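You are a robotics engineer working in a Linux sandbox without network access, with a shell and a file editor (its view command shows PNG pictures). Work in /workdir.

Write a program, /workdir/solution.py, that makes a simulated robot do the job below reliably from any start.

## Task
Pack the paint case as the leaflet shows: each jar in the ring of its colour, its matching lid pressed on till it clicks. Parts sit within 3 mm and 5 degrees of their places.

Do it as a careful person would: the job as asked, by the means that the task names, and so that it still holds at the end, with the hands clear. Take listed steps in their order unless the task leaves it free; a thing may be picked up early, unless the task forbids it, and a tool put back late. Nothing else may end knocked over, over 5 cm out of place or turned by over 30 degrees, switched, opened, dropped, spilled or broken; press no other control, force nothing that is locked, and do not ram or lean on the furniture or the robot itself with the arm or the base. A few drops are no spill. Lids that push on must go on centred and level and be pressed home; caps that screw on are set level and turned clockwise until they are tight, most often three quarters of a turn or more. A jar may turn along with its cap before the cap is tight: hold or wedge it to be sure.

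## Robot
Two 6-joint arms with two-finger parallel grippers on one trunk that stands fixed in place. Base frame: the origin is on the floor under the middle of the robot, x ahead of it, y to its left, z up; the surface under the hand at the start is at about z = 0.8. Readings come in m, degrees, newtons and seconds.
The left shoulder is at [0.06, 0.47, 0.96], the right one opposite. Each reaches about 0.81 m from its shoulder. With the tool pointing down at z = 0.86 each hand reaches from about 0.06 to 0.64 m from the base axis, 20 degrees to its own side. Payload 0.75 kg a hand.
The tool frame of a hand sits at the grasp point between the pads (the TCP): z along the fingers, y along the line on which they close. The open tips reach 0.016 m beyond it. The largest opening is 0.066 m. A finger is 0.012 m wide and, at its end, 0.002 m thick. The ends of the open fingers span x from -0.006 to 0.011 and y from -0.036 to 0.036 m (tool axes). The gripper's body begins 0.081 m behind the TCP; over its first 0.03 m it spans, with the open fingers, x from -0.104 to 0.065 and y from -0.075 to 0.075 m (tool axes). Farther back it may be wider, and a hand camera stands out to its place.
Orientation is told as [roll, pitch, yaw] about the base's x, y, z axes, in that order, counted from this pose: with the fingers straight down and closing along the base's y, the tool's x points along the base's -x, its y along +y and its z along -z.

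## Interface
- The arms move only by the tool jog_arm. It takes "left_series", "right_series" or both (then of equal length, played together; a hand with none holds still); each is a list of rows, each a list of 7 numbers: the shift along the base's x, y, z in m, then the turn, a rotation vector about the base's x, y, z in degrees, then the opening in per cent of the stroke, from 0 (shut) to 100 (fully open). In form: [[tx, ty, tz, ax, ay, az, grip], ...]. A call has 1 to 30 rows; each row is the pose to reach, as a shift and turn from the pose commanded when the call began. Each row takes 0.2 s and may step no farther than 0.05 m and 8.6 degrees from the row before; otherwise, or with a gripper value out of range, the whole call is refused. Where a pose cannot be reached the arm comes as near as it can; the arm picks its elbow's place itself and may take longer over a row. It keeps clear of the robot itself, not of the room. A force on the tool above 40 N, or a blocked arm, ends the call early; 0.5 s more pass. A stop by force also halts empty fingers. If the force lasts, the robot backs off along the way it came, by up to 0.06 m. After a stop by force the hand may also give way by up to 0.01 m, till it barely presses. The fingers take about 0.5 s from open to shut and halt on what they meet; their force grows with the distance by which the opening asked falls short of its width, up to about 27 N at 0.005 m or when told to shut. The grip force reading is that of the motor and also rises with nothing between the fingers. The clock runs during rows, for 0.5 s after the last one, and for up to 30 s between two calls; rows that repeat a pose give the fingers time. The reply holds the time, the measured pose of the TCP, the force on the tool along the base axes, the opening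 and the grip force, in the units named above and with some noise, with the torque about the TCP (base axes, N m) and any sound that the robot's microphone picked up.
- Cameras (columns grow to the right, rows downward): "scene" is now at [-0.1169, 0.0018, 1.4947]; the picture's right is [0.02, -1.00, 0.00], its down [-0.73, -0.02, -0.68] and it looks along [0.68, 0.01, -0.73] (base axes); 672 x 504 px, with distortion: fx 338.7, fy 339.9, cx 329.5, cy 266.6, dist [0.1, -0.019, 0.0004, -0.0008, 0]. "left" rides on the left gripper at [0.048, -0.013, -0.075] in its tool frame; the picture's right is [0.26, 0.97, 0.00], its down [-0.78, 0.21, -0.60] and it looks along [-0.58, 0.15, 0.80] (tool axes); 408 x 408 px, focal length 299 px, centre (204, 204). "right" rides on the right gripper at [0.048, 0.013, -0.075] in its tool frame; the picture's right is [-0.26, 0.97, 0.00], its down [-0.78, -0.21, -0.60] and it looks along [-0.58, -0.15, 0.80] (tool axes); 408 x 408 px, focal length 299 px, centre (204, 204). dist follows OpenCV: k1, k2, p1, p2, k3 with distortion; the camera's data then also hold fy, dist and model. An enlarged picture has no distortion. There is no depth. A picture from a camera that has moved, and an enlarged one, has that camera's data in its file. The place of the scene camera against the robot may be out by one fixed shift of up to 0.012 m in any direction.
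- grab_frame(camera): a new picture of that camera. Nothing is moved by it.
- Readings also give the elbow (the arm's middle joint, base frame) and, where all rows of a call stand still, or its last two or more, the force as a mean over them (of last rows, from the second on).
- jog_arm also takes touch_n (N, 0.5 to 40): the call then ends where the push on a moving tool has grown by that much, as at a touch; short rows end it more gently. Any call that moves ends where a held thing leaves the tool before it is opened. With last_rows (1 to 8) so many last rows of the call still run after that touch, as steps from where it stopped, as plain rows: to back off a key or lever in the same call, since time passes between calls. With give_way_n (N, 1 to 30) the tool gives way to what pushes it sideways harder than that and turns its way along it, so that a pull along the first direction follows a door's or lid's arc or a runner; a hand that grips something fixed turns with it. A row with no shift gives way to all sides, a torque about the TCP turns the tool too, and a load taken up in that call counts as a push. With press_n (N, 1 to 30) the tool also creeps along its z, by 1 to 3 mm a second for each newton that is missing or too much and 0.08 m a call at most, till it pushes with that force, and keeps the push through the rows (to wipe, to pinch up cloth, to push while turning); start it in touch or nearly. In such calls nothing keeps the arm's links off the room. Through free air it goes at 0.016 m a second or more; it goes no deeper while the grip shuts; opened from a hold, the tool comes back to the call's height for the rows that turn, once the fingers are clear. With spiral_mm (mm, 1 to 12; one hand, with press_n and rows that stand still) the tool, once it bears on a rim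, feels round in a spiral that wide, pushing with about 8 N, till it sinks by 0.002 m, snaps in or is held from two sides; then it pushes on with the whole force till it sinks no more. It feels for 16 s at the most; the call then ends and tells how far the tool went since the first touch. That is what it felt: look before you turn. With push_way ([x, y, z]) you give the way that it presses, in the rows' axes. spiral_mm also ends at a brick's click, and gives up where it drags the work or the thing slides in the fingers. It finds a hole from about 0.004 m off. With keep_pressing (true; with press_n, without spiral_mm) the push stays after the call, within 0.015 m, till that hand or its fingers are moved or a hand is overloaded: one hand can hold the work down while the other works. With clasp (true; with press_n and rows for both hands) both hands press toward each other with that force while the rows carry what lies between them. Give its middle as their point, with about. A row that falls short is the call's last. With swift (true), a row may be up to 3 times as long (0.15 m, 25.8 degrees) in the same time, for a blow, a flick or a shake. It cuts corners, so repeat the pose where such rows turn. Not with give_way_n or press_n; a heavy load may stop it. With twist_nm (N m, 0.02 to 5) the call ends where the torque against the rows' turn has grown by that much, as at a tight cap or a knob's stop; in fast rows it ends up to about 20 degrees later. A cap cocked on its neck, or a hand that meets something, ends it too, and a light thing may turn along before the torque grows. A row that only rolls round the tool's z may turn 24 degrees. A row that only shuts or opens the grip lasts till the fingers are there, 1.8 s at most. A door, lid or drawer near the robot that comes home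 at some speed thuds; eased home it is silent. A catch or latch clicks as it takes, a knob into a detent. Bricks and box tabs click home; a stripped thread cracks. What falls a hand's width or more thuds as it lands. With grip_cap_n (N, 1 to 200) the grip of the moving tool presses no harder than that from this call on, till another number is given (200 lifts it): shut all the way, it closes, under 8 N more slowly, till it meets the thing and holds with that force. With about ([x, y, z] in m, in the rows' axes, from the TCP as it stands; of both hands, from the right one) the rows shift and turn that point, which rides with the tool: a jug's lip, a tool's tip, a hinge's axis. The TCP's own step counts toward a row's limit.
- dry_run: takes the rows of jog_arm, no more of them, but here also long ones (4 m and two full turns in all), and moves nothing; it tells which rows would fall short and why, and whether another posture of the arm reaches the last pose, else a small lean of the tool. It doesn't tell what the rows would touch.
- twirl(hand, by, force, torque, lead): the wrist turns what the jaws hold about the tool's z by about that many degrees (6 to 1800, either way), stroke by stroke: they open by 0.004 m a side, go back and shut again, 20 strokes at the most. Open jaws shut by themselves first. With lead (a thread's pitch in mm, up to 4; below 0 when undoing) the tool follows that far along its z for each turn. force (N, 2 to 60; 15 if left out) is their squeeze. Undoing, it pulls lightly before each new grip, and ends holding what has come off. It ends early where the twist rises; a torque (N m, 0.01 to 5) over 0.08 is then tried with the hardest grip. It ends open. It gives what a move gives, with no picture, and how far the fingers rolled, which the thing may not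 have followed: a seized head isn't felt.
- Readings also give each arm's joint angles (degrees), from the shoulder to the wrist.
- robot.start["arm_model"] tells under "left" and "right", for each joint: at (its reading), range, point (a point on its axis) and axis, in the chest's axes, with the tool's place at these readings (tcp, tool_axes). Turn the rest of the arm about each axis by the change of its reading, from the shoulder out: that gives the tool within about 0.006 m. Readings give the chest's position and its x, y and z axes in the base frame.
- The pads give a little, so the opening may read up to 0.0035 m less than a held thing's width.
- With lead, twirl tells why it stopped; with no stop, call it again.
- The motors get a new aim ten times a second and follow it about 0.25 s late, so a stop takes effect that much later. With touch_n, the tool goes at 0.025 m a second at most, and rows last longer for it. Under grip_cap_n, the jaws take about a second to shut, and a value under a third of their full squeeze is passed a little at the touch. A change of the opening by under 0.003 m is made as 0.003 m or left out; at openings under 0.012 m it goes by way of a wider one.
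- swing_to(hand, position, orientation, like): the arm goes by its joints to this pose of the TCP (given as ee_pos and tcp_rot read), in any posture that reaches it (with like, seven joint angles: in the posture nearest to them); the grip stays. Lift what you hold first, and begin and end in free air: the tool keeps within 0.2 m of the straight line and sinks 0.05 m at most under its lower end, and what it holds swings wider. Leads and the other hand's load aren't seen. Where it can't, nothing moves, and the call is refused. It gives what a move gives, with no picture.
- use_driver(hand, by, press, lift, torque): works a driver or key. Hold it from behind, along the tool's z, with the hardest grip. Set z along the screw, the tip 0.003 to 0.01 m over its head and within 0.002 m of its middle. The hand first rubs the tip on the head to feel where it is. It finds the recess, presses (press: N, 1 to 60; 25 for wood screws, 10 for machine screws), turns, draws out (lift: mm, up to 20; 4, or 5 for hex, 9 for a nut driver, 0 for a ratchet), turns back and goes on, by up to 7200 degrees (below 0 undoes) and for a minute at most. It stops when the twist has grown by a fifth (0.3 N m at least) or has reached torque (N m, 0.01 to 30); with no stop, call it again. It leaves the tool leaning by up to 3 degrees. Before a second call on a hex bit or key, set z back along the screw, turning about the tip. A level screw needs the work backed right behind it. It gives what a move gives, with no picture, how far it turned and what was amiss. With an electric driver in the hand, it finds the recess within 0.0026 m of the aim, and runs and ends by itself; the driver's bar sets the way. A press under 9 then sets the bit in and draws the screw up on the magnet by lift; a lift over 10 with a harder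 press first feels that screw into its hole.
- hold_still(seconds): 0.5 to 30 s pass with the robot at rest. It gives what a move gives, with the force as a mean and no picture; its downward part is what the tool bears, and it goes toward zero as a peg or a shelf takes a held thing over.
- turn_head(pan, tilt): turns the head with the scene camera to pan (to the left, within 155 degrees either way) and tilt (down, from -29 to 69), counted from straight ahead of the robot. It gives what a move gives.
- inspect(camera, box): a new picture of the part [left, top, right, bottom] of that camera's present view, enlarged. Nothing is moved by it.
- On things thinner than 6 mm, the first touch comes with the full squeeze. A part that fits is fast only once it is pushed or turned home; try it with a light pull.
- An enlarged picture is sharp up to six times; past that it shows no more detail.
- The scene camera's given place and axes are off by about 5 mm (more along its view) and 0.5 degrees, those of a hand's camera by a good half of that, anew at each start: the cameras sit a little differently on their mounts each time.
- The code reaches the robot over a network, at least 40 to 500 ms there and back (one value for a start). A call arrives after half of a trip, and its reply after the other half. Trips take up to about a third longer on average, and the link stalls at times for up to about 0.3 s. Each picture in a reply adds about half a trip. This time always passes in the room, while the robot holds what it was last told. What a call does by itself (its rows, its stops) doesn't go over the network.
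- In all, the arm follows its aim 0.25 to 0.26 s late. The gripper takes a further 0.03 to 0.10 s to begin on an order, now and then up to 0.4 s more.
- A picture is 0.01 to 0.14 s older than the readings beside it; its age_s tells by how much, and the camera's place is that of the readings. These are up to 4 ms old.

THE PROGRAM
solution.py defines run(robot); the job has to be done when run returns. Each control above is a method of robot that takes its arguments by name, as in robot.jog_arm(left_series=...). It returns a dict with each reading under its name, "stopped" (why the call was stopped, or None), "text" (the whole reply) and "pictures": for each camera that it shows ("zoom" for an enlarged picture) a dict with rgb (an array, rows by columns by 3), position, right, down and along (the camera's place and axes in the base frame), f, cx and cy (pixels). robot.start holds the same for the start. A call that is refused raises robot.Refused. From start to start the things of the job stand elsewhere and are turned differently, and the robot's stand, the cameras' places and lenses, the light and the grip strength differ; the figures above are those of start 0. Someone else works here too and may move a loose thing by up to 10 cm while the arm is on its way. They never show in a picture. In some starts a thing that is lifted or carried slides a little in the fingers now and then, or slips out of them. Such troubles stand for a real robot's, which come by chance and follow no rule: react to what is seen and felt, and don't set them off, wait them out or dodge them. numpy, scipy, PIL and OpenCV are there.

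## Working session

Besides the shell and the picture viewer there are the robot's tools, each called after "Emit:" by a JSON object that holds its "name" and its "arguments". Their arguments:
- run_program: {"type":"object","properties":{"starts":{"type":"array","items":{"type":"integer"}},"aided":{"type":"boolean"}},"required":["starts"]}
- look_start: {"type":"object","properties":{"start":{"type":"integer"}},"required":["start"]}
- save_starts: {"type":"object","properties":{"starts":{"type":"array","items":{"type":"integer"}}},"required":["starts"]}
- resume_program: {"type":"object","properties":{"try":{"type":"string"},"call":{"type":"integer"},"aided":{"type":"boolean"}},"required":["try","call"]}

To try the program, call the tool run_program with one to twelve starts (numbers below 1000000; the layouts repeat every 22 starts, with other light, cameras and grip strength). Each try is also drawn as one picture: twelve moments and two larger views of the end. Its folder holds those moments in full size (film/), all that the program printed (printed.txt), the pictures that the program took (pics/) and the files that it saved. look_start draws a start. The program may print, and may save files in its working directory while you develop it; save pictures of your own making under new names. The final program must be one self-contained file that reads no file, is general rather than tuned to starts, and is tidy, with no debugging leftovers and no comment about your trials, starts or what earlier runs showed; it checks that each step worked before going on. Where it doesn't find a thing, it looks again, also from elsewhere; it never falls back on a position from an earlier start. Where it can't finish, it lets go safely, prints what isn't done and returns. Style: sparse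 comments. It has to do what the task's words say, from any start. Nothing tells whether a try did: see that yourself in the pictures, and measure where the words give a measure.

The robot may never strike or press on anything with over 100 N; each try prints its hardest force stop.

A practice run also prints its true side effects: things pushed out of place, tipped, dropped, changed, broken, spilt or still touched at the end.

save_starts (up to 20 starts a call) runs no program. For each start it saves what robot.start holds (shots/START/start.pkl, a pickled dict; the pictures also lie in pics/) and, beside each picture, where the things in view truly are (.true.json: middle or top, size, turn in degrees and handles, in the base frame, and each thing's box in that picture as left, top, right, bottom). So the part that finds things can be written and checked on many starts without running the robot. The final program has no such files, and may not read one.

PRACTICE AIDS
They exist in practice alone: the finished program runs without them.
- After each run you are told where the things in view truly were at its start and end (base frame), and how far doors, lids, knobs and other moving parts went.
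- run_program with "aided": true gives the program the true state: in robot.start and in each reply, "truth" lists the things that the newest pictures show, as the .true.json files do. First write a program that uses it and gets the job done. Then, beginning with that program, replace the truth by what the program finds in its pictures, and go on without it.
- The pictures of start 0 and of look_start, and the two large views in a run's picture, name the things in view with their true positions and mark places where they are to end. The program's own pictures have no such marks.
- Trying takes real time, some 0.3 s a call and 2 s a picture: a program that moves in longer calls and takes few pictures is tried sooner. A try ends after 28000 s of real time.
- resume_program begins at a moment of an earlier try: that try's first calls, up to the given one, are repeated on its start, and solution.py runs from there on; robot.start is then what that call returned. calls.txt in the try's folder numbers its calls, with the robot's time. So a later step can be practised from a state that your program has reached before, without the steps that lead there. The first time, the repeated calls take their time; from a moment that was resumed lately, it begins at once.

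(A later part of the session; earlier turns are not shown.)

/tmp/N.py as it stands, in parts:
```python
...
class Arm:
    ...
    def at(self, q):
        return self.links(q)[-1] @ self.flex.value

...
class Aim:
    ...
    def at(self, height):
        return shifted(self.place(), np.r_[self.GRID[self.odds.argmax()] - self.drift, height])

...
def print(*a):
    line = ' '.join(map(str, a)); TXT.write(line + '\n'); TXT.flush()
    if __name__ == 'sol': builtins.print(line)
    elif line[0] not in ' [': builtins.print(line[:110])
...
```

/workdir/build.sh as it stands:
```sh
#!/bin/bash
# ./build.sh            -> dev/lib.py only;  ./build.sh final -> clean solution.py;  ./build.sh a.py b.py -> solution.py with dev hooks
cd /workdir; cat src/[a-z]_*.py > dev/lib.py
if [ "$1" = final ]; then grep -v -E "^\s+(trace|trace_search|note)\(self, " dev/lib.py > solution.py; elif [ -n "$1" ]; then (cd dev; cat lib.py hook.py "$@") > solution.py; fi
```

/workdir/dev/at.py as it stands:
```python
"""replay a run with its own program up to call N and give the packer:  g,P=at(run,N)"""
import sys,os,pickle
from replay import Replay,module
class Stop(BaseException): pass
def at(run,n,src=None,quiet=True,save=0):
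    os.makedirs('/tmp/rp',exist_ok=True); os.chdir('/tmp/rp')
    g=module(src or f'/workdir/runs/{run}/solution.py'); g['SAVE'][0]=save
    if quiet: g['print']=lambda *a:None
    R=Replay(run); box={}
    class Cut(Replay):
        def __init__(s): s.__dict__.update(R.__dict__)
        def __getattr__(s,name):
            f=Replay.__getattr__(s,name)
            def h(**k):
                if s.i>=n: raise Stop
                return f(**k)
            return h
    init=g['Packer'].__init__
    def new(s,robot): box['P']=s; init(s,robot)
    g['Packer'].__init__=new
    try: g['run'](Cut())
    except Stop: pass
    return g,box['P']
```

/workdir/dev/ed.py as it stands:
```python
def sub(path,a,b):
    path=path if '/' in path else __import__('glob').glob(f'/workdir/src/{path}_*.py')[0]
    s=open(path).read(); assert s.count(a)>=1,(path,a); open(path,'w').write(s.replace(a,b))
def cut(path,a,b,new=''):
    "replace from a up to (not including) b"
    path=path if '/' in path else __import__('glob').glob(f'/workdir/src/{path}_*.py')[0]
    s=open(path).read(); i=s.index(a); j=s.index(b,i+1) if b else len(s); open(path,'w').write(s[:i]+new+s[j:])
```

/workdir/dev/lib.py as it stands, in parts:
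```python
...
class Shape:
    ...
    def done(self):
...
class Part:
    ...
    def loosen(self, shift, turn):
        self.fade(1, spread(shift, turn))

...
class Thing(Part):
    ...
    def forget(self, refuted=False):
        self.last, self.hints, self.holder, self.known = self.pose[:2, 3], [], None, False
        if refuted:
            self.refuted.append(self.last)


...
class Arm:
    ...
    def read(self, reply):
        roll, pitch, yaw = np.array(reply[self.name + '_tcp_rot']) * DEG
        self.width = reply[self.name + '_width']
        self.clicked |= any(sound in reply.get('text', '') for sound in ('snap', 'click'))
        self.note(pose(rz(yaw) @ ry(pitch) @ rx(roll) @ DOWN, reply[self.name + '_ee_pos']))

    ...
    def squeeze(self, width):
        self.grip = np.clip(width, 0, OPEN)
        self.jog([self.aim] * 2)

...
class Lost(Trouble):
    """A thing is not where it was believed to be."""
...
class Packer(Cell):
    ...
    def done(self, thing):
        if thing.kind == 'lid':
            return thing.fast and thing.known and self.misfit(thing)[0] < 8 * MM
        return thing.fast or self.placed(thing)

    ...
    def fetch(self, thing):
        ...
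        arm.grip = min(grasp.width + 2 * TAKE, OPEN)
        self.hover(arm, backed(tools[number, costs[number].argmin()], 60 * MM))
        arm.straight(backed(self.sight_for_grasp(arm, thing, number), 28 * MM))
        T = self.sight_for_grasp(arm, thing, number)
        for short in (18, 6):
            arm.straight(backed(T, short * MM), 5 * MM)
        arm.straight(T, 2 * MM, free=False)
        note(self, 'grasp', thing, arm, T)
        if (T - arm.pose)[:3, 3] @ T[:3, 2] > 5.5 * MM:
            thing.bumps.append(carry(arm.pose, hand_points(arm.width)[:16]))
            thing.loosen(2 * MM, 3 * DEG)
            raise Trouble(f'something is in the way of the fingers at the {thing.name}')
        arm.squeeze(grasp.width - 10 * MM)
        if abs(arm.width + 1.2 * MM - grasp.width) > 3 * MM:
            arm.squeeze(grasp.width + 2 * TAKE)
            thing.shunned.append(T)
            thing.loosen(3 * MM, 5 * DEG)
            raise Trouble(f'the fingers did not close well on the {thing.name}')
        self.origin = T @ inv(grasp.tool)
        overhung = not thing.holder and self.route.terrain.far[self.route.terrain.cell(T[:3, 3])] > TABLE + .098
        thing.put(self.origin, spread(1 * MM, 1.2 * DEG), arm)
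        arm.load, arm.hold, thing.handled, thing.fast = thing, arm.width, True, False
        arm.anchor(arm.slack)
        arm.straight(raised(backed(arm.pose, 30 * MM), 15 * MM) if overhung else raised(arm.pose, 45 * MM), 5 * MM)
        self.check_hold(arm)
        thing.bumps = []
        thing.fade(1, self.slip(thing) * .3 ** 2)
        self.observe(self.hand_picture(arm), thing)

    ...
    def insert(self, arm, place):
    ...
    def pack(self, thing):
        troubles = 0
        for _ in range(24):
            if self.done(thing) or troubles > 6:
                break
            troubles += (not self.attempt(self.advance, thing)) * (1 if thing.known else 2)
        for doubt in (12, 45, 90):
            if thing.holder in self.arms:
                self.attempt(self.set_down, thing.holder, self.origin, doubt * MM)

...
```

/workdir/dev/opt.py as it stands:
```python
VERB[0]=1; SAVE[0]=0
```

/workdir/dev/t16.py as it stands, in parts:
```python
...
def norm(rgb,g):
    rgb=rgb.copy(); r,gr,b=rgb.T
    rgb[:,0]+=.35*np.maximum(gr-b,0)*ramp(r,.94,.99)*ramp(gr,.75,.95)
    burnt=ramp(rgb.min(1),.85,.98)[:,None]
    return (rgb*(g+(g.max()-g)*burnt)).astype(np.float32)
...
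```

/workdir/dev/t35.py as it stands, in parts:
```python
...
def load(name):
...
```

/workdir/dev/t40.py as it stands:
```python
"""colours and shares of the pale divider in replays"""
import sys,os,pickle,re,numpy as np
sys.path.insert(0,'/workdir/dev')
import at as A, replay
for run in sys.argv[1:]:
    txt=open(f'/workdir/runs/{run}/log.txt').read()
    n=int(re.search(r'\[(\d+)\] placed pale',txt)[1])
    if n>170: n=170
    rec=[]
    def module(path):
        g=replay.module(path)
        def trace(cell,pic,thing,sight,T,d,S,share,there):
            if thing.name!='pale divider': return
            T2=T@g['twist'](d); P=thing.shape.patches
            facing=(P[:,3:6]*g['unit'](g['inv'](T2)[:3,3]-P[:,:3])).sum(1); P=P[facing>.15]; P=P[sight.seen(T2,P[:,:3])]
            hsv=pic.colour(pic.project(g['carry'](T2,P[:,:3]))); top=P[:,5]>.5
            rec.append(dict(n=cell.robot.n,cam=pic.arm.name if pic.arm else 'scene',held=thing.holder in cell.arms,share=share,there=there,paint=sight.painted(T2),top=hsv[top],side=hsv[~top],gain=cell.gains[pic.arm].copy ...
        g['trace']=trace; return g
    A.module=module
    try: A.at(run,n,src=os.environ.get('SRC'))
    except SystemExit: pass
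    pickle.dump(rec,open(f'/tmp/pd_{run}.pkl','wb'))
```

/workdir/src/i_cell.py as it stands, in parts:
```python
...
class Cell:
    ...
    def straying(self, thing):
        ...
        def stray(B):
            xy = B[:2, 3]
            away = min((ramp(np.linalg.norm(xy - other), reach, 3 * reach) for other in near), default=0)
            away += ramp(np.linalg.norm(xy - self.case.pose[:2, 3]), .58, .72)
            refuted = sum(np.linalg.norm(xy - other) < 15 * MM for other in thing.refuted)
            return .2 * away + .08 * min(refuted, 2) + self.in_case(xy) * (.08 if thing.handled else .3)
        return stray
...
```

```bash
cd /workdir/dev; cat > t44.py <<'EOF'
import sys,pickle,numpy as np
for run in sys.argv[1:]:
    rec=pickle.load(open(f'/tmp/pd_{run}.pkl','rb'))
    print(run,' '.join(f"{r['n']}{r['cam'][0]}{'H' if r['held'] else ''}:{r['share']:.2f}/{r['mah']:.0f}{'' if r['there'] else '!'}" for r in rec[:14]))
EOF
A="033_start551 027_start324 033_start1024 033_start550"; B="033_start555 033_start560 033_start563 033_start570"
(SRC=/tmp/N.py timeout 550 python3 t40.py $A > /tmp/a1.txt 2>&1 &); SRC=/tmp/N.py timeout 550 python3 t40.py $B 2>&1 | tail -5; sleep 20; tail -5 /tmp/a1.txt; python3 t44.py $A $B
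```

```text
DIVERGED at 35 jog_arm
DIVERGED at 68 jog_arm
DIVERGED at 34 jog_arm
033_start551 12s:0.89/0 30r:0.86/2 32r:0.91/1
027_start324 12s:0.87/0 32r:0.90/2 34r:0.89/1 40rH:0.80/1 42rH:0.90/1 43sH:0.91/2 45rH:0.88/0 46sH:0.90/2 49rH:0.87/0 50sH:0.91/1 57r:0.90/0
033_start1024 12s:0.91/0 58s:0.91/0 60r:0.86/3 62r:0.83/2
033_start550 12s:0.86/0 32r:0.65/3!
033_start555 12s:0.93/1 31r:0.85/1 33r:0.83/1 39rH:0.84/1 42rH:0.63/1 43sH:0.95/2 45rH:0.66/1 46sH:0.98/1 49rH:0.65/1 50sH:0.95/2 57r:0.83/1
033_start560 12s:0.92/0 24r:0.71/2 26r:0.72/2 32rH:0.46/1 34rH:0.89/2 35sH:0.93/4 37rH:0.86/1 38sH:0.93/2 41rH:0.82/1 42sH:0.93/2 49r:0.90/1
033_start563 12s:0.88/1 40r:0.86/1 42r:0.86/0 48rH:0.79/1 50rH:0.79/1 51sH:0.86/2 53rH:0.76/1 54sH:0.88/2 57rH:0.79/1 58sH:0.88/1 65r:0.90/1
033_start570 12s:0.89/0 29r:0.84/1 31r:0.84/2 37rH:0.82/1 40rH:0.85/1 41sH:0.89/2 43rH:0.84/1 44sH:0.92/3 47rH:0.84/1 48sH:0.91/2 51rH:0.92/1 52sH:0.92/2 55rH:0.90/1 56sH:0.91/2
```

```bash
cd /workdir/dev; cat > t45.py <<'EOF'
import sys; from at import at
import os; os.system('rm -f /tmp/rp/ov_*')
try: g,P=at(sys.argv[1],int(sys.argv[2]),src='/tmp/N.py',quiet=False,save=1)
except SystemExit: pass
EOF
timeout 500 python3 t45.py 033_start550 33 2>&1 | tail -12 | cut -c1-220; ls /tmp/rp/ov_*
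```

```text
  search r muller [(0.82, 18, (530, -442)), (0.82, 18, (530, -442)), (0.82, 18, (530, -442))]
  search l green jar [(0.6, 58, (589, 260)), (0.6, 58, (589, 260)), (0.59, 56, (590, 259))]
  search l white lid [(0.71, 19, (397, 501)), (0.7, 19, (398, 501)), (0.7, 19, (398, 501))]
[29] fetch pale divider right cost 1.7 lean 8 pinch [-25.   0.  28.] tilt 0 stops 1 t=43 clock=92
   [32] right pale divider share 0.65 paint 0.16 d [-6.91  1.14 -5.41] [0.13 0.39 0.35] mah 3.3 LOST [36.7  37.78 41.55  0.49  0.7   0.76  0.16  0.24  0.27]
the pale divider is not where it was
END calls 33 t=44 clock=104 500952
/tmp/rp/ov_0012.jpg
/tmp/rp/ov_0014.jpg
/tmp/rp/ov_0016.jpg
/tmp/rp/ov_0019.jpg
/tmp/rp/ov_0021.jpg
/tmp/rp/ov_0024.jpg
/tmp/rp/ov_0027.jpg
/tmp/rp/ov_0029.jpg
/tmp/rp/ov_0032.jpg
```

View /tmp/rp/ov_0032.jpg

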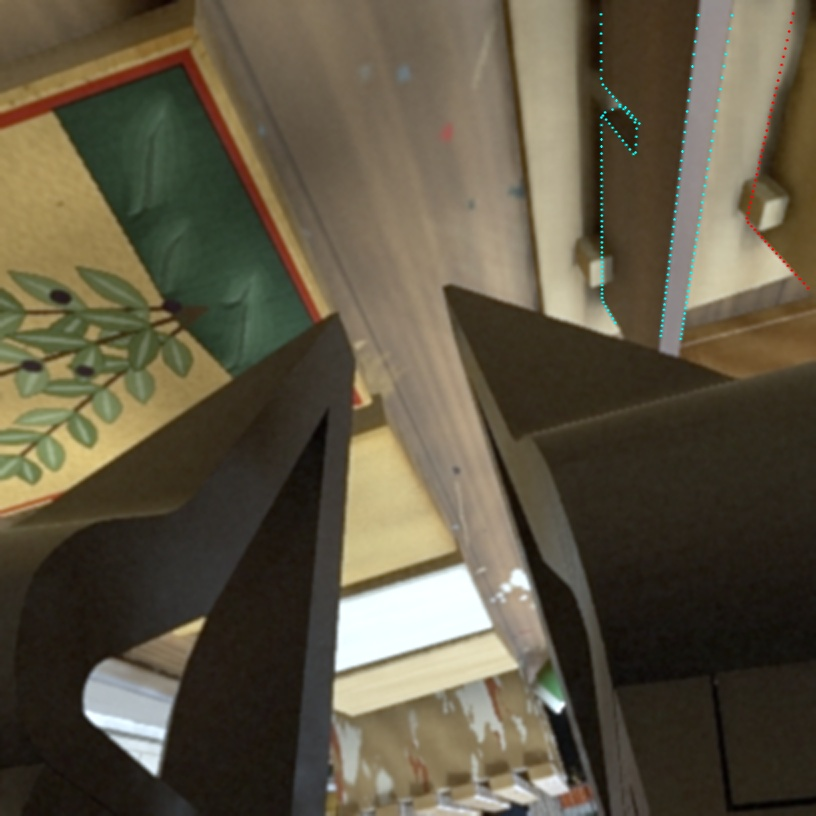

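```bash
cd /workdir; cat > /tmp/e2.py <<'EOF'
import sys; sys.path.insert(0,'/workdir/dev')
from ed import sub
sub('j','''        if (T - arm.pose)[:3, 3] @ T[:3, 2] > 5.5 * MM:
''','''        if (T - arm.pose)[:3, 3] @ T[:3, 2] > 5.5 * MM and len(thing.bumps) < 4:
''')
sub('j','''        if abs(arm.width + 1.2 * MM - grasp.width) > 3 * MM:
            arm.squeeze(grasp.width + 2 * TAKE)
            thing.shunned.append(T)
            thing.loosen(3 * MM, 5 * DEG)
''','''        if abs(arm.width + 1.2 * MM - grasp.width) > 3 * MM:
            empty = arm.width < arm.grip + 1.5 * MM
            arm.squeeze(grasp.width + 2 * TAKE)
            thing.shunned.append(T)
            if empty:
                thing.forget(refuted=True)
                raise Lost(f'the fingers found no {thing.name}')
            thing.loosen(3 * MM, 5 * DEG)
''')
sub('j','''        for _ in range(24):
            if self.done(thing) or troubles > 6:
''','''        for _ in range(40):
            if self.done(thing) or troubles > 11:
''')
sub('i','''            refuted = sum(np.linalg.norm(xy - other) < 15 * MM for other in thing.refuted)
''','''            refuted = sum(np.linalg.norm(xy - other) < max(15 * MM, thing.shape.hi[0] / 2) for other in thing.refuted)
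''')
EOF
python3 /tmp/e2.py; grep -n "forget(refuted" src/*; grep -n "def divider_shape" -A22 src/c_models.py
```

```text
src/j_job.py:208:            thing.forget(refuted=not thing.checked)
src/j_job.py:228:            thing.forget(refuted=True)
src/j_job.py:250:                thing.forget(refuted=True)
43:def divider_shape(length, paint, top, notch_up):
44-    s = Shape()
45-    X, Y, Z = np.eye(3)
46-    h, t, notch, face = length / 2, 2.82, 3.9, 1 if notch_up else -1
47-    mouth, back = 20 + 20 * face, 20 - 20 * face
48-    s.block((-notch, -t, min(20, back)), (notch, t, max(20, back)), paint)
49-    for u in (-1, 1):
50-        s.block((min(u * notch, u * h), -t, 0), (max(u * notch, u * h), t, 40), paint)
51-        s.line((-h, t * u, back), (h, t * u, back), -Z * face, Y * u, paint)
52-        s.line((-notch, t * u, 20), (notch, t * u, 20), Z * face, Y * u, paint)
53-        s.line((u * h, -t, back), (u * h, t, back), -Z * face, X * u, paint)
54-        s.line((u * h, -t, mouth), (u * h, t, mouth), Z * face, X * u, paint)
55-        s.line((u * notch, -t, mouth), (u * notch, t, mouth), Z * face, -X * u, paint)
56-        for v in (-1, 1):
57-            s.line((u * notch, t * v, mouth), (u * h, t * v, mouth), Z * face, Y * v, paint)
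58-            s.line((u * h, t * v, 0), (u * h, t * v, 40), X * u, Y * v, paint, weight=.4)
59-            s.line((u * notch, t * v, 20), (u * notch, t * v, mouth), -X * u, Y * v, paint, weight=.4)
60-    return s.done().topped(top)
61-
62-
63-def jar_shape(c):
64-    return Shape().lathe([(0, 0, c, 1, 0), (17, 0, c, .3, 0), (17.9, 1, c, .4, 0), (17.9, 36, c, 1, 0),
65-                          (16.1, 37.9, 'neck', 1, 1), (16.1, 45.5, 'neck', 1, 0), (15.6, 46, 'neck', 1, 0),
```

```bash
cd /workdir; python3 - <<'EOF'
import sys; sys.path.insert(0,'/workdir/dev')
from ed import sub
sub('j','(1 if thing.known else 2)','(1 if thing.known else 3)')
EOF
./build.sh opt.py; python3 -c "import ast;ast.parse(open('solution.py').read())"; awk 'length>120' dev/lib.py; python3 dev/unused.py; rm -rf /tmp/src_034; cp -r src /tmp/src_034
```

```text
unused def __getattr__
unused const SHORT
stored never loaded set()
undefined {'builtins', 'time', 'pickle'}
long [2137, 2148, 2151, 2152, 2160, 2161, 2167, 2172, 2175, 2177, 2178, 2188] lines 2189
```

Emit:
{"name": "run_program", "arguments": {"starts": [550,551,563,324,571,556,557,558], "aided": true}}

```text
start 550: the program ran to its end; ended at 1158 s after 691 calls; force stops 0; side effects: none; picture: runs/034_start550/film.png
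truly, at the start (base frame, m): beech paint case middle [0.47, -0.001, 0.817], turned -96.0 degrees; white pigment jar middle [0.47, 0.384, 0.831], turned -90.0 degrees; yellow pigment jar middle [0.57, 0.323, 0.831], turned -31.0 degrees; red pigment jar middle [0.54, 0.456, 0.831], turned -90.0 degrees; green pigment jar middle [0.603, 0.256, 0.826], turned 166.0 degrees; blue pigment jar middle [0.481, 0.487, 0.831], turned 134.0 degrees; black pigment jar middle [0.526, 0.388, 0.831], turned 139.0 degrees; pale divider middle [0.5, -0.275, 0.828], turned -90.0 degrees; dark divider middle [0.55, -0.275, 0.828], turned -90.0 degrees; teal stone muller middle [0.522, -0.451, 0.841], turned 79.0 degrees; brown binder bottle middle [0.37, -0.243, 0.851], turned -89.0 degrees; white mixing cup middle [0.454, -0.394, 0.836], turned 92.0 degrees; pink brush soap middle [0.459, -0.274, 0.837], turned 171.0 degrees; white jar lid middle [0.395, 0.502, 0.812], turned 68.0 degrees; yellow jar lid middle [0.392, 0.363, 0.814], turned 127.0 degrees; red jar lid middle [0.47, 0.24, 0.814], turned -90.0 degrees
truly, at the end (base frame, m): beech paint case middle [0.47, -0.001, 0.817], turned -96.0 degrees; white pigment jar middle [0.515, 0.115, 0.832], turned -134.0 degrees; yellow pigment jar middle [0.508, 0.058, 0.832], turned -68.0 degrees; red pigment jar middle [0.502, 0.0, 0.832], turned -117.0 degrees; green pigment jar middle [0.45, 0.123, 0.832], turned 63.0 degrees; blue pigment jar middle [0.444, 0.065, 0.832], turned 89.0 degrees; black pigment jar middle [0.438, 0.007, 0.832], turned 104.0 degrees; pale divider middle [0.46, -0.093, 0.829], turned -96.0 degrees; dark divider middle [0.46, -0.093, 0.829], turned 174.0 degrees; teal stone muller middle [0.498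, -0.066, 0.845], turned -175.0 degrees; brown binder bottle middle [0.492, -0.129, 0.852], turned -76.0 degrees; white mixing cup middle [0.429, -0.058, 0.837], turned 136.0 degrees; pink brush soap middle [0.422, -0.12, 0.838], turned -96.0 degrees; white jar lid middle [0.515, 0.115, 0.852], turned -51.0 degrees; yellow jar lid middle [0.508, 0.058, 0.852], turned 61.0 degrees; red jar lid middle [0.502, 0.0, 0.852], turned -154.0 degrees
The case is packed.
END calls 691 t=1535 clock=1158 266000

start 551: the program ran to its end; ended at 1081 s after 793 calls; force stops 0; side effects: none; picture: runs/034_start551/film.png
truly, at the start (base frame, m): beech paint case middle [0.421, 0.057, 0.817], turned -94.0 degrees; white pigment jar middle [0.411, 0.435, 0.831], turned -87.0 degrees; yellow pigment jar middle [0.503, 0.333, 0.831], turned -81.0 degrees; red pigment jar middle [0.506, 0.522, 0.831], turned -4.0 degrees; green pigment jar middle [0.54, 0.268, 0.827], turned 81.0 degrees; blue pigment jar middle [0.407, 0.507, 0.831], turned -87.0 degrees; black pigment jar middle [0.475, 0.418, 0.831], turned 8.0 degrees; pale divider middle [0.45, -0.225, 0.828], turned -90.0 degrees; dark divider middle [0.5, -0.225, 0.828], turned -90.0 degrees; teal stone muller middle [0.509, -0.402, 0.84], turned -107.0 degrees; brown binder bottle middle [0.328, -0.218, 0.851], turned -86.0 degrees; white mixing cup middle [0.351, -0.356, 0.836], turned 56.0 degrees; pink brush soap middle [0.385, -0.243, 0.837], turned 1.0 degrees; white jar lid middle [0.316, 0.504, 0.814], turned 3.0 degrees; yellow jar lid middle [0.345, 0.359, 0.814], turned -87.0 degrees; red jar lid middle [0.418, 0.291, 0.814], turned -87.0 degrees
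truly, at the end (base frame, m): beech paint case middle [0.422, 0.057, 0.817], turned -94.0 degrees; white pigment jar middle [0.462, 0.176, 0.832], turned -121.0 degrees; yellow pigment jar middle [0.458, 0.118, 0.832], turned -114.0 degrees; red pigment jar middle [0.454, 0.06, 0.832], turned -62.0 degrees; green pigment jar middle [0.398, 0.18, 0.832], turned 25.0 degrees; blue pigment jar middle [0.394, 0.121, 0.832], turned -141.0 degrees; black pigment jar middle [0.39, 0.064, 0.832], turned -37.0 degrees; pale divider middle [0.416, -0.036, 0.829], turned -94.0 degrees; dark divider middle [0.416, -0.036, 0.829], turned 176.0 degrees; teal stone muller middle [0.453, -0.007, 0.845], turned 30.0 degrees; brown binder bottle middle [0.45, -0.069, 0.852], turned -90.0 degrees; white mixing cup middle [0.384, -0.003, 0.837], turned 81.0 degrees; pink brush soap middle [0.379, -0.065, 0.838], turned 86.0 degrees; white jar lid middle [0.462, 0.176, 0.852], turned -41.0 degrees; yellow jar lid middle [0.458, 0.118, 0.852], turned -112.0 degrees; red jar lid middle [0.454, 0.06, 0.852], turned -131.0 degrees
the left arm was stopped: stopped in row 8 (left hand): the held thing left the tool; the commanded pose is no
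The case is packed.
END calls 793 t=1521 clock=1081 265300

start 563: the program ran to its end; ended at 1113 s after 696 calls; force stops 0; side effects: none; picture: runs/034_start563/film.png
truly, at the start (base frame, m): beech paint case middle [0.456, -0.048, 0.817], turned -88.0 degrees; white pigment jar middle [0.466, 0.356, 0.831], turned -112.0 degrees; yellow pigment jar middle [0.618, 0.3, 0.818], turned -86.0 degrees; red pigment jar middle [0.537, 0.437, 0.831], turned 33.0 degrees; green pigment jar middle [0.606, 0.198, 0.818], turned -92.0 degrees; blue pigment jar middle [0.462, 0.434, 0.831], turned -2.0 degrees; black pigment jar middle [0.531, 0.351, 0.831], turned -79.0 degrees; pale divider middle [0.5, -0.325, 0.828], turned -90.0 degrees; dark divider middle [0.55, -0.325, 0.828], turned -90.0 degrees; teal stone muller middle [0.533, -0.5, 0.841], turned -141.0 degrees; brown binder bottle middle [0.398, -0.348, 0.851], turned -134.0 degrees; white mixing cup middle [0.351, -0.464, 0.832], turned -126.0 degrees; pink brush soap middle [0.351, -0.279, 0.834], turned 103.0 degrees; white jar lid middle [0.391, 0.449, 0.813], turned 133.0 degrees; yellow jar lid middle [0.39, 0.28, 0.814], turned -173.0 degrees; red jar lid middle [0.47, 0.19, 0.814], turned -90.0 degrees
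truly, at the end (base frame, m): beech paint case middle [0.456, -0.047, 0.817], turned -88.0 degrees; white pigment jar middle [0.484, 0.074, 0.832], turned 131.0 degrees; yellow pigment jar middle [0.485, 0.016, 0.832], turned -9.0 degrees; red pigment jar middle [0.488, -0.043, 0.832], turned 29.0 degrees; green pigment jar middle [0.42, 0.071, 0.832], turned -134.0 degrees; blue pigment jar middle [0.421, 0.014, 0.832], turned -31.0 degrees; black pigment jar middle [0.424, -0.045, 0.832], turned -97.0 degrees; pale divider middle [0.459, -0.141, 0.829], turned -88.0 degrees; dark divider middle [0.459, -0.141, 0.829], turned -178.0 degrees; teal stone muller middle [0.492, -0.108, 0.845], turned -17.0 degrees; brown binder bottle middle [0.496, -0.17, 0.852], turned -122.0 degrees; white mixing cup middle [0.424, -0.111, 0.837], turned -44.0 degrees; pink brush soap middle [0.425, -0.173, 0.838], turned -178.0 degrees; white jar lid middle [0.484, 0.074, 0.852], turned 5.0 degrees; yellow jar lid middle [0.485, 0.016, 0.852], turned -87.0 degrees; red jar lid middle [0.488, -0.043, 0.852], turned -29.0 degrees
the white jar is not where it was
The case is packed.
END calls 696 t=1545 clock=1113 259540

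start 324: the program ran to its end; ended at 1064 s after 625 calls; force stops 0; side effects: none; picture: runs/034_start324/film.png
truly, at the start (base frame, m): beech paint case middle [0.342, -0.076, 0.817], turned -91.0 degrees; white pigment jar middle [0.387, 0.311, 0.831], turned 149.0 degrees; yellow pigment jar middle [0.46, 0.231, 0.831], turned -79.0 degrees; red pigment jar middle [0.504, 0.385, 0.827], turned -49.0 degrees; green pigment jar middle [0.43, 0.149, 0.831], turned -94.0 degrees; blue pigment jar middle [0.39, 0.388, 0.831], turned 52.0 degrees; black pigment jar middle [0.44, 0.293, 0.831], turned -94.0 degrees; pale divider middle [0.4, -0.375, 0.828], turned -90.0 degrees; dark divider middle [0.45, -0.375, 0.828], turned -90.0 degrees; teal stone muller middle [0.462, -0.493, 0.844], turned 55.0 degrees; brown binder bottle middle [0.383, -0.52, 0.851], turned -82.0 degrees; white mixing cup middle [0.249, -0.337, 0.832], turned -70.0 degrees; pink brush soap middle [0.268, -0.456, 0.837], turned -24.0 degrees; white jar lid middle [0.268, 0.373, 0.813], turned -10.0 degrees; yellow jar lid middle [0.277, 0.245, 0.814], turned -105.0 degrees; red jar lid middle [0.36, 0.154, 0.814], turned -94.0 degrees
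truly, at the end (base frame, m): beech paint case middle [0.342, -0.076, 0.817], turned -91.0 degrees; white pigment jar middle [0.376, 0.043, 0.832], turned 124.0 degrees; yellow pigment jar middle [0.375, -0.015, 0.832], turned -112.0 degrees; red pigment jar middle [0.374, -0.072, 0.832], turned 75.0 degrees; green pigment jar middle [0.312, 0.044, 0.832], turned -115.0 degrees; blue pigment jar middle [0.311, -0.013, 0.832], turned 57.0 degrees; black pigment jar middle [0.31, -0.071, 0.832], turned -116.0 degrees; pale divider middle [0.34, -0.17, 0.829], turned -91.0 degrees; dark divider middle [0.34, -0.17, 0.829], turned 179.0 degrees; teal stone muller middle [0.375, -0.14, 0.845], turned 104.0 degrees; brown binder bottle middle [0.374, -0.202, 0.852], turned -34.0 degrees; white mixing cup middle [0.306, -0.139, 0.837], turned -19.0 degrees; pink brush soap middle [0.305, -0.199, 0.838], turned 89.0 degrees; white jar lid middle [0.376, 0.043, 0.852], turned 48.0 degrees; yellow jar lid middle [0.375, -0.015, 0.852], turned -42.0 degrees; red jar lid middle [0.374, -0.072, 0.852], turned -66.0 degrees
The case is packed.
END calls 625 t=1492 clock=1064 266596

start 571: the program ran to its end; ended at 1222 s after 725 calls; force stops 0; side effects: none; picture: runs/034_start571/film.png
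truly, at the start (base frame, m): beech paint case middle [0.396, 0.06, 0.817], turned -89.0 degrees; white pigment jar middle [0.366, 0.313, 0.831], turned -95.0 degrees; yellow pigment jar middle [0.439, 0.36, 0.831], turned -25.0 degrees; red pigment jar middle [0.455, 0.495, 0.831], turned -44.0 degrees; green pigment jar middle [0.42, 0.288, 0.831], turned -86.0 degrees; blue pigment jar middle [0.393, 0.53, 0.831], turned 77.0 degrees; black pigment jar middle [0.444, 0.416, 0.831], turned -176.0 degrees; pale divider middle [0.392, -0.241, 0.828], turned -88.0 degrees; dark divider middle [0.442, -0.24, 0.828], turned -88.0 degrees; teal stone muller middle [0.39, -0.367, 0.844], turned 86.0 degrees; brown binder bottle middle [0.328, -0.213, 0.851], turned -31.0 degrees; white mixing cup middle [0.315, -0.364, 0.836], turned -88.0 degrees; pink brush soap middle [0.248, -0.348, 0.834], turned -87.0 degrees; white jar lid middle [0.327, 0.554, 0.812], turned 100.0 degrees; yellow jar lid middle [0.299, 0.366, 0.814], turned -102.0 degrees; red jar lid middle [0.356, 0.257, 0.814], turned -89.0 degrees
truly, at the end (base frame, m): beech paint case middle [0.396, 0.06, 0.817], turned -89.0 degrees; white pigment jar middle [0.426, 0.181, 0.832], turned -112.0 degrees; yellow pigment jar middle [0.428, 0.123, 0.832], turned -13.0 degrees; red pigment jar middle [0.428, 0.065, 0.832], turned -163.0 degrees; green pigment jar middle [0.362, 0.179, 0.832], turned -105.0 degrees; blue pigment jar middle [0.363, 0.122, 0.832], turned 19.0 degrees; black pigment jar middle [0.364, 0.064, 0.832], turned 137.0 degrees; pale divider middle [0.398, -0.034, 0.829], turned -89.0 degrees; dark divider middle [0.397, -0.034, 0.829], turned -179.0 degrees; teal stone muller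 middle [0.432, -0.001, 0.845], turned 127.0 degrees; brown binder bottle middle [0.434, -0.065, 0.852], turned -10.0 degrees; white mixing cup middle [0.362, -0.003, 0.837], turned -46.0 degrees; pink brush soap middle [0.362, -0.065, 0.838], turned 1.0 degrees; white jar lid middle [0.426, 0.181, 0.852], turned -25.0 degrees; yellow jar lid middle [0.428, 0.123, 0.852], turned -132.0 degrees; red jar lid middle [0.428, 0.065, 0.852], turned -27.0 degrees
the soap has to be taken in another way
The case is packed.
END calls 725 t=1570 clock=1222 273364

start 556: the program ran to its end; ended at 1023 s after 708 calls; force stops 0; side effects: none; picture: runs/034_start556/film.png
truly, at the start (base frame, m): beech paint case middle [0.38, 0.01, 0.817], turned -90.0 degrees; white pigment jar middle [0.37, 0.384, 0.831], turned -90.0 degrees; yellow pigment jar middle [0.44, 0.312, 0.831], turned -90.0 degrees; red pigment jar middle [0.463, 0.51, 0.827], turned -144.0 degrees; green pigment jar middle [0.49, 0.424, 0.827], turned -78.0 degrees; blue pigment jar middle [0.342, 0.461, 0.831], turned -49.0 degrees; black pigment jar middle [0.43, 0.41, 0.831], turned -5.0 degrees; pale divider middle [0.4, -0.275, 0.828], turned -90.0 degrees; dark divider middle [0.45, -0.275, 0.828], turned -90.0 degrees; teal stone muller middle [0.438, -0.403, 0.844], turned 67.0 degrees; brown binder bottle middle [0.33, -0.198, 0.851], turned 144.0 degrees; white mixing cup middle [0.3, -0.432, 0.836], turned -67.0 degrees; pink brush soap middle [0.307, -0.299, 0.837], turned 11.0 degrees; white jar lid middle [0.264, 0.452, 0.813], turned 54.0 degrees; yellow jar lid middle [0.293, 0.323, 0.814], turned 106.0 degrees; red jar lid middle [0.311, 0.217, 0.814],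 turned 81.0 degrees
truly, at the end (base frame, m): beech paint case middle [0.38, 0.01, 0.817], turned -90.0 degrees; white pigment jar middle [0.412, 0.13, 0.832], turned 59.0 degrees; yellow pigment jar middle [0.412, 0.073, 0.832], turned -110.0 degrees; red pigment jar middle [0.412, 0.015, 0.832], turned 77.0 degrees; green pigment jar middle [0.348, 0.131, 0.832], turned -128.0 degrees; blue pigment jar middle [0.348, 0.073, 0.832], turned -99.0 degrees; black pigment jar middle [0.349, 0.015, 0.832], turned -52.0 degrees; pale divider middle [0.38, -0.083, 0.829], turned -90.0 degrees; dark divider middle [0.38, -0.083, 0.829], turned 180.0 degrees; teal stone muller middle [0.414, -0.053, 0.845], turned 108.0 degrees; brown binder bottle middle [0.415, -0.114, 0.852], turned 144.0 degrees; white mixing cup middle [0.344, -0.052, 0.837], turned -6.0 degrees; pink brush soap middle [0.345, -0.114, 0.838], turned 90.0 degrees; white jar lid middle [0.412, 0.13, 0.852], turned 115.0 degrees; yellow jar lid middle [0.412, 0.073, 0.852], turned 87.0 degrees; red jar lid middle [0.412, 0.015, 0.852], turned 102.0 degrees
the left arm was stopped: stopped in row 1 (left hand): the held thing left the tool; the commanded pose is no
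the green lid is not where it was
The case is packed.
END calls 708 t=1480 clock=1023 264608

start 557: the program ran to its end; ended at 991 s after 653 calls; force stops 0; side effects: none; picture: runs/034_start557/film.png
truly, at the start (base frame, m): beech paint case middle [0.409, 0.054, 0.817], turned -82.0 degrees; white pigment jar middle [0.37, 0.434, 0.831], turned -90.0 degrees; yellow pigment jar middle [0.471, 0.354, 0.831], turned 161.0 degrees; red pigment jar middle [0.431, 0.522, 0.831], turned -128.0 degrees; green pigment jar middle [0.513, 0.277, 0.818], turned 94.0 degrees; blue pigment jar middle [0.337, 0.526, 0.831], turned -68.0 degrees; black pigment jar middle [0.466, 0.414, 0.831], turned 8.0 degrees; pale divider middle [0.4, -0.225, 0.828], turned -90.0 degrees; dark divider middle [0.45, -0.225, 0.828], turned -90.0 degrees; teal stone muller middle [0.388, -0.4, 0.841], turned -124.0 degrees; brown binder bottle middle [0.351, -0.176, 0.851], turned -1.0 degrees; white mixing cup middle [0.282, -0.355, 0.836], turned -109.0 degrees; pink brush soap middle [0.288, -0.249, 0.837], turned 142.0 degrees; white jar lid middle [0.267, 0.538, 0.812], turned 76.0 degrees; yellow jar lid middle [0.3, 0.362, 0.814], turned -90.0 degrees; red jar lid middle [0.37, 0.29, 0.814], turned -90.0 degrees
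truly, at the end (base frame, m): beech paint case middle [0.409, 0.054, 0.817], turned -82.0 degrees; white pigment jar middle [0.423, 0.178, 0.832], turned -120.0 degrees; yellow pigment jar middle [0.431, 0.121, 0.832], turned 127.0 degrees; red pigment jar middle [0.439, 0.063, 0.832], turned -179.0 degrees; green pigment jar middle [0.36, 0.168, 0.832], turned 49.0 degrees; blue pigment jar middle [0.368, 0.112, 0.832], turned -130.0 degrees; black pigment jar middle [0.376, 0.054, 0.832], turned -36.0 degrees; pale divider middle [0.421, -0.039, 0.829], turned -82.0 degrees; dark divider middle [0.421, -0.038, 0.829], turned -172.0 degrees; teal stone muller middle [0.451, -0.002, 0.845], turned -24.0 degrees; brown binder bottle middle [0.461, -0.065, 0.852], turned 7.0 degrees; white mixing cup middle [0.381, -0.012, 0.837], turned -71.0 degrees; pink brush soap middle [0.391, -0.075, 0.838], turned -172.0 degrees; white jar lid middle [0.423, 0.178, 0.852], turned 62.0 degrees; yellow jar lid middle [0.431, 0.121, 0.852], turned -114.0 degrees; red jar lid middle [0.439, 0.063, 0.852], turned -80.0 degrees
the white lid has to be taken in another way
the white lid is out of reach
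The case is packed.
END calls 653 t=1439 clock=991 275072

start 558: the program ran to its end; ended at 1086 s after 692 calls; force stops 0; side effects: none; picture: runs/034_start558/film.png
truly, at the start (base frame, m): beech paint case middle [0.38, 0.01, 0.817], turned -90.0 degrees; white pigment jar middle [0.357, 0.364, 0.831], turned 26.0 degrees; yellow pigment jar middle [0.44, 0.312, 0.831], turned -90.0 degrees; red pigment jar middle [0.427, 0.456, 0.831], turned -89.0 degrees; green pigment jar middle [0.445, 0.206, 0.831], turned -70.0 degrees; blue pigment jar middle [0.37, 0.456, 0.831], turned -90.0 degrees; black pigment jar middle [0.427, 0.399, 0.831], turned -92.0 degrees; pale divider middle [0.388, -0.262, 0.828], turned -86.0 degrees; dark divider middle [0.438, -0.259, 0.828], turned -86.0 degrees; teal stone muller middle [0.458, -0.401, 0.844], turned 155.0 degrees; brown binder bottle middle [0.321, -0.235, 0.851], turned 92.0 degrees; white mixing cup middle [0.276, -0.381, 0.836], turned 82.0 degrees; pink brush soap middle [0.311, -0.303, 0.837], turned -86.0 degrees; white jar lid middle [0.306, 0.482, 0.814], turned -165.0 degrees; yellow jar lid middle [0.3, 0.312, 0.814], turned -90.0 degrees; red jar lid middle [0.376, 0.222, 0.814], turned -167.0 degrees
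truly, at the end (base frame, m): beech paint case middle [0.38, 0.01, 0.817], turned -90.0 degrees; white pigment jar middle [0.412, 0.131, 0.832], turned -5.0 degrees; yellow pigment jar middle [0.412, 0.072, 0.832], turned -121.0 degrees; red pigment jar middle [0.412, 0.015, 0.832], turned -99.0 degrees; green pigment jar middle [0.348, 0.13, 0.832], turned -85.0 degrees; blue pigment jar middle [0.349, 0.072, 0.832], turned -140.0 degrees; black pigment jar middle [0.348, 0.014, 0.832], turned -132.0 degrees; pale divider middle [0.38, -0.084, 0.829], turned -90.0 degrees; dark divider middle [0.38, -0.083, 0.829], turned -180.0 degrees; teal stone muller middle [0.414, -0.052, 0.845], turned -165.0 degrees; brown binder bottle middle [0.414, -0.114, 0.852], turned 88.0 degrees; white mixing cup middle [0.345, -0.053, 0.837], turned 107.0 degrees; pink brush soap middle [0.345, -0.114, 0.838], turned -1.0 degrees; white jar lid middle [0.412, 0.131, 0.852], turned 144.0 degrees; yellow jar lid middle [0.412, 0.072, 0.852], turned -110.0 degrees; red jar lid middle [0.412, 0.015, 0.852], turned 174.0 degrees
the right arm was stopped: stopped in row 9 (right hand): the held thing left the tool; the commanded pose is 
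the green jar has slipped from the fingers
The case is packed.
END calls 692 t=1517 clock=1086 274080
```

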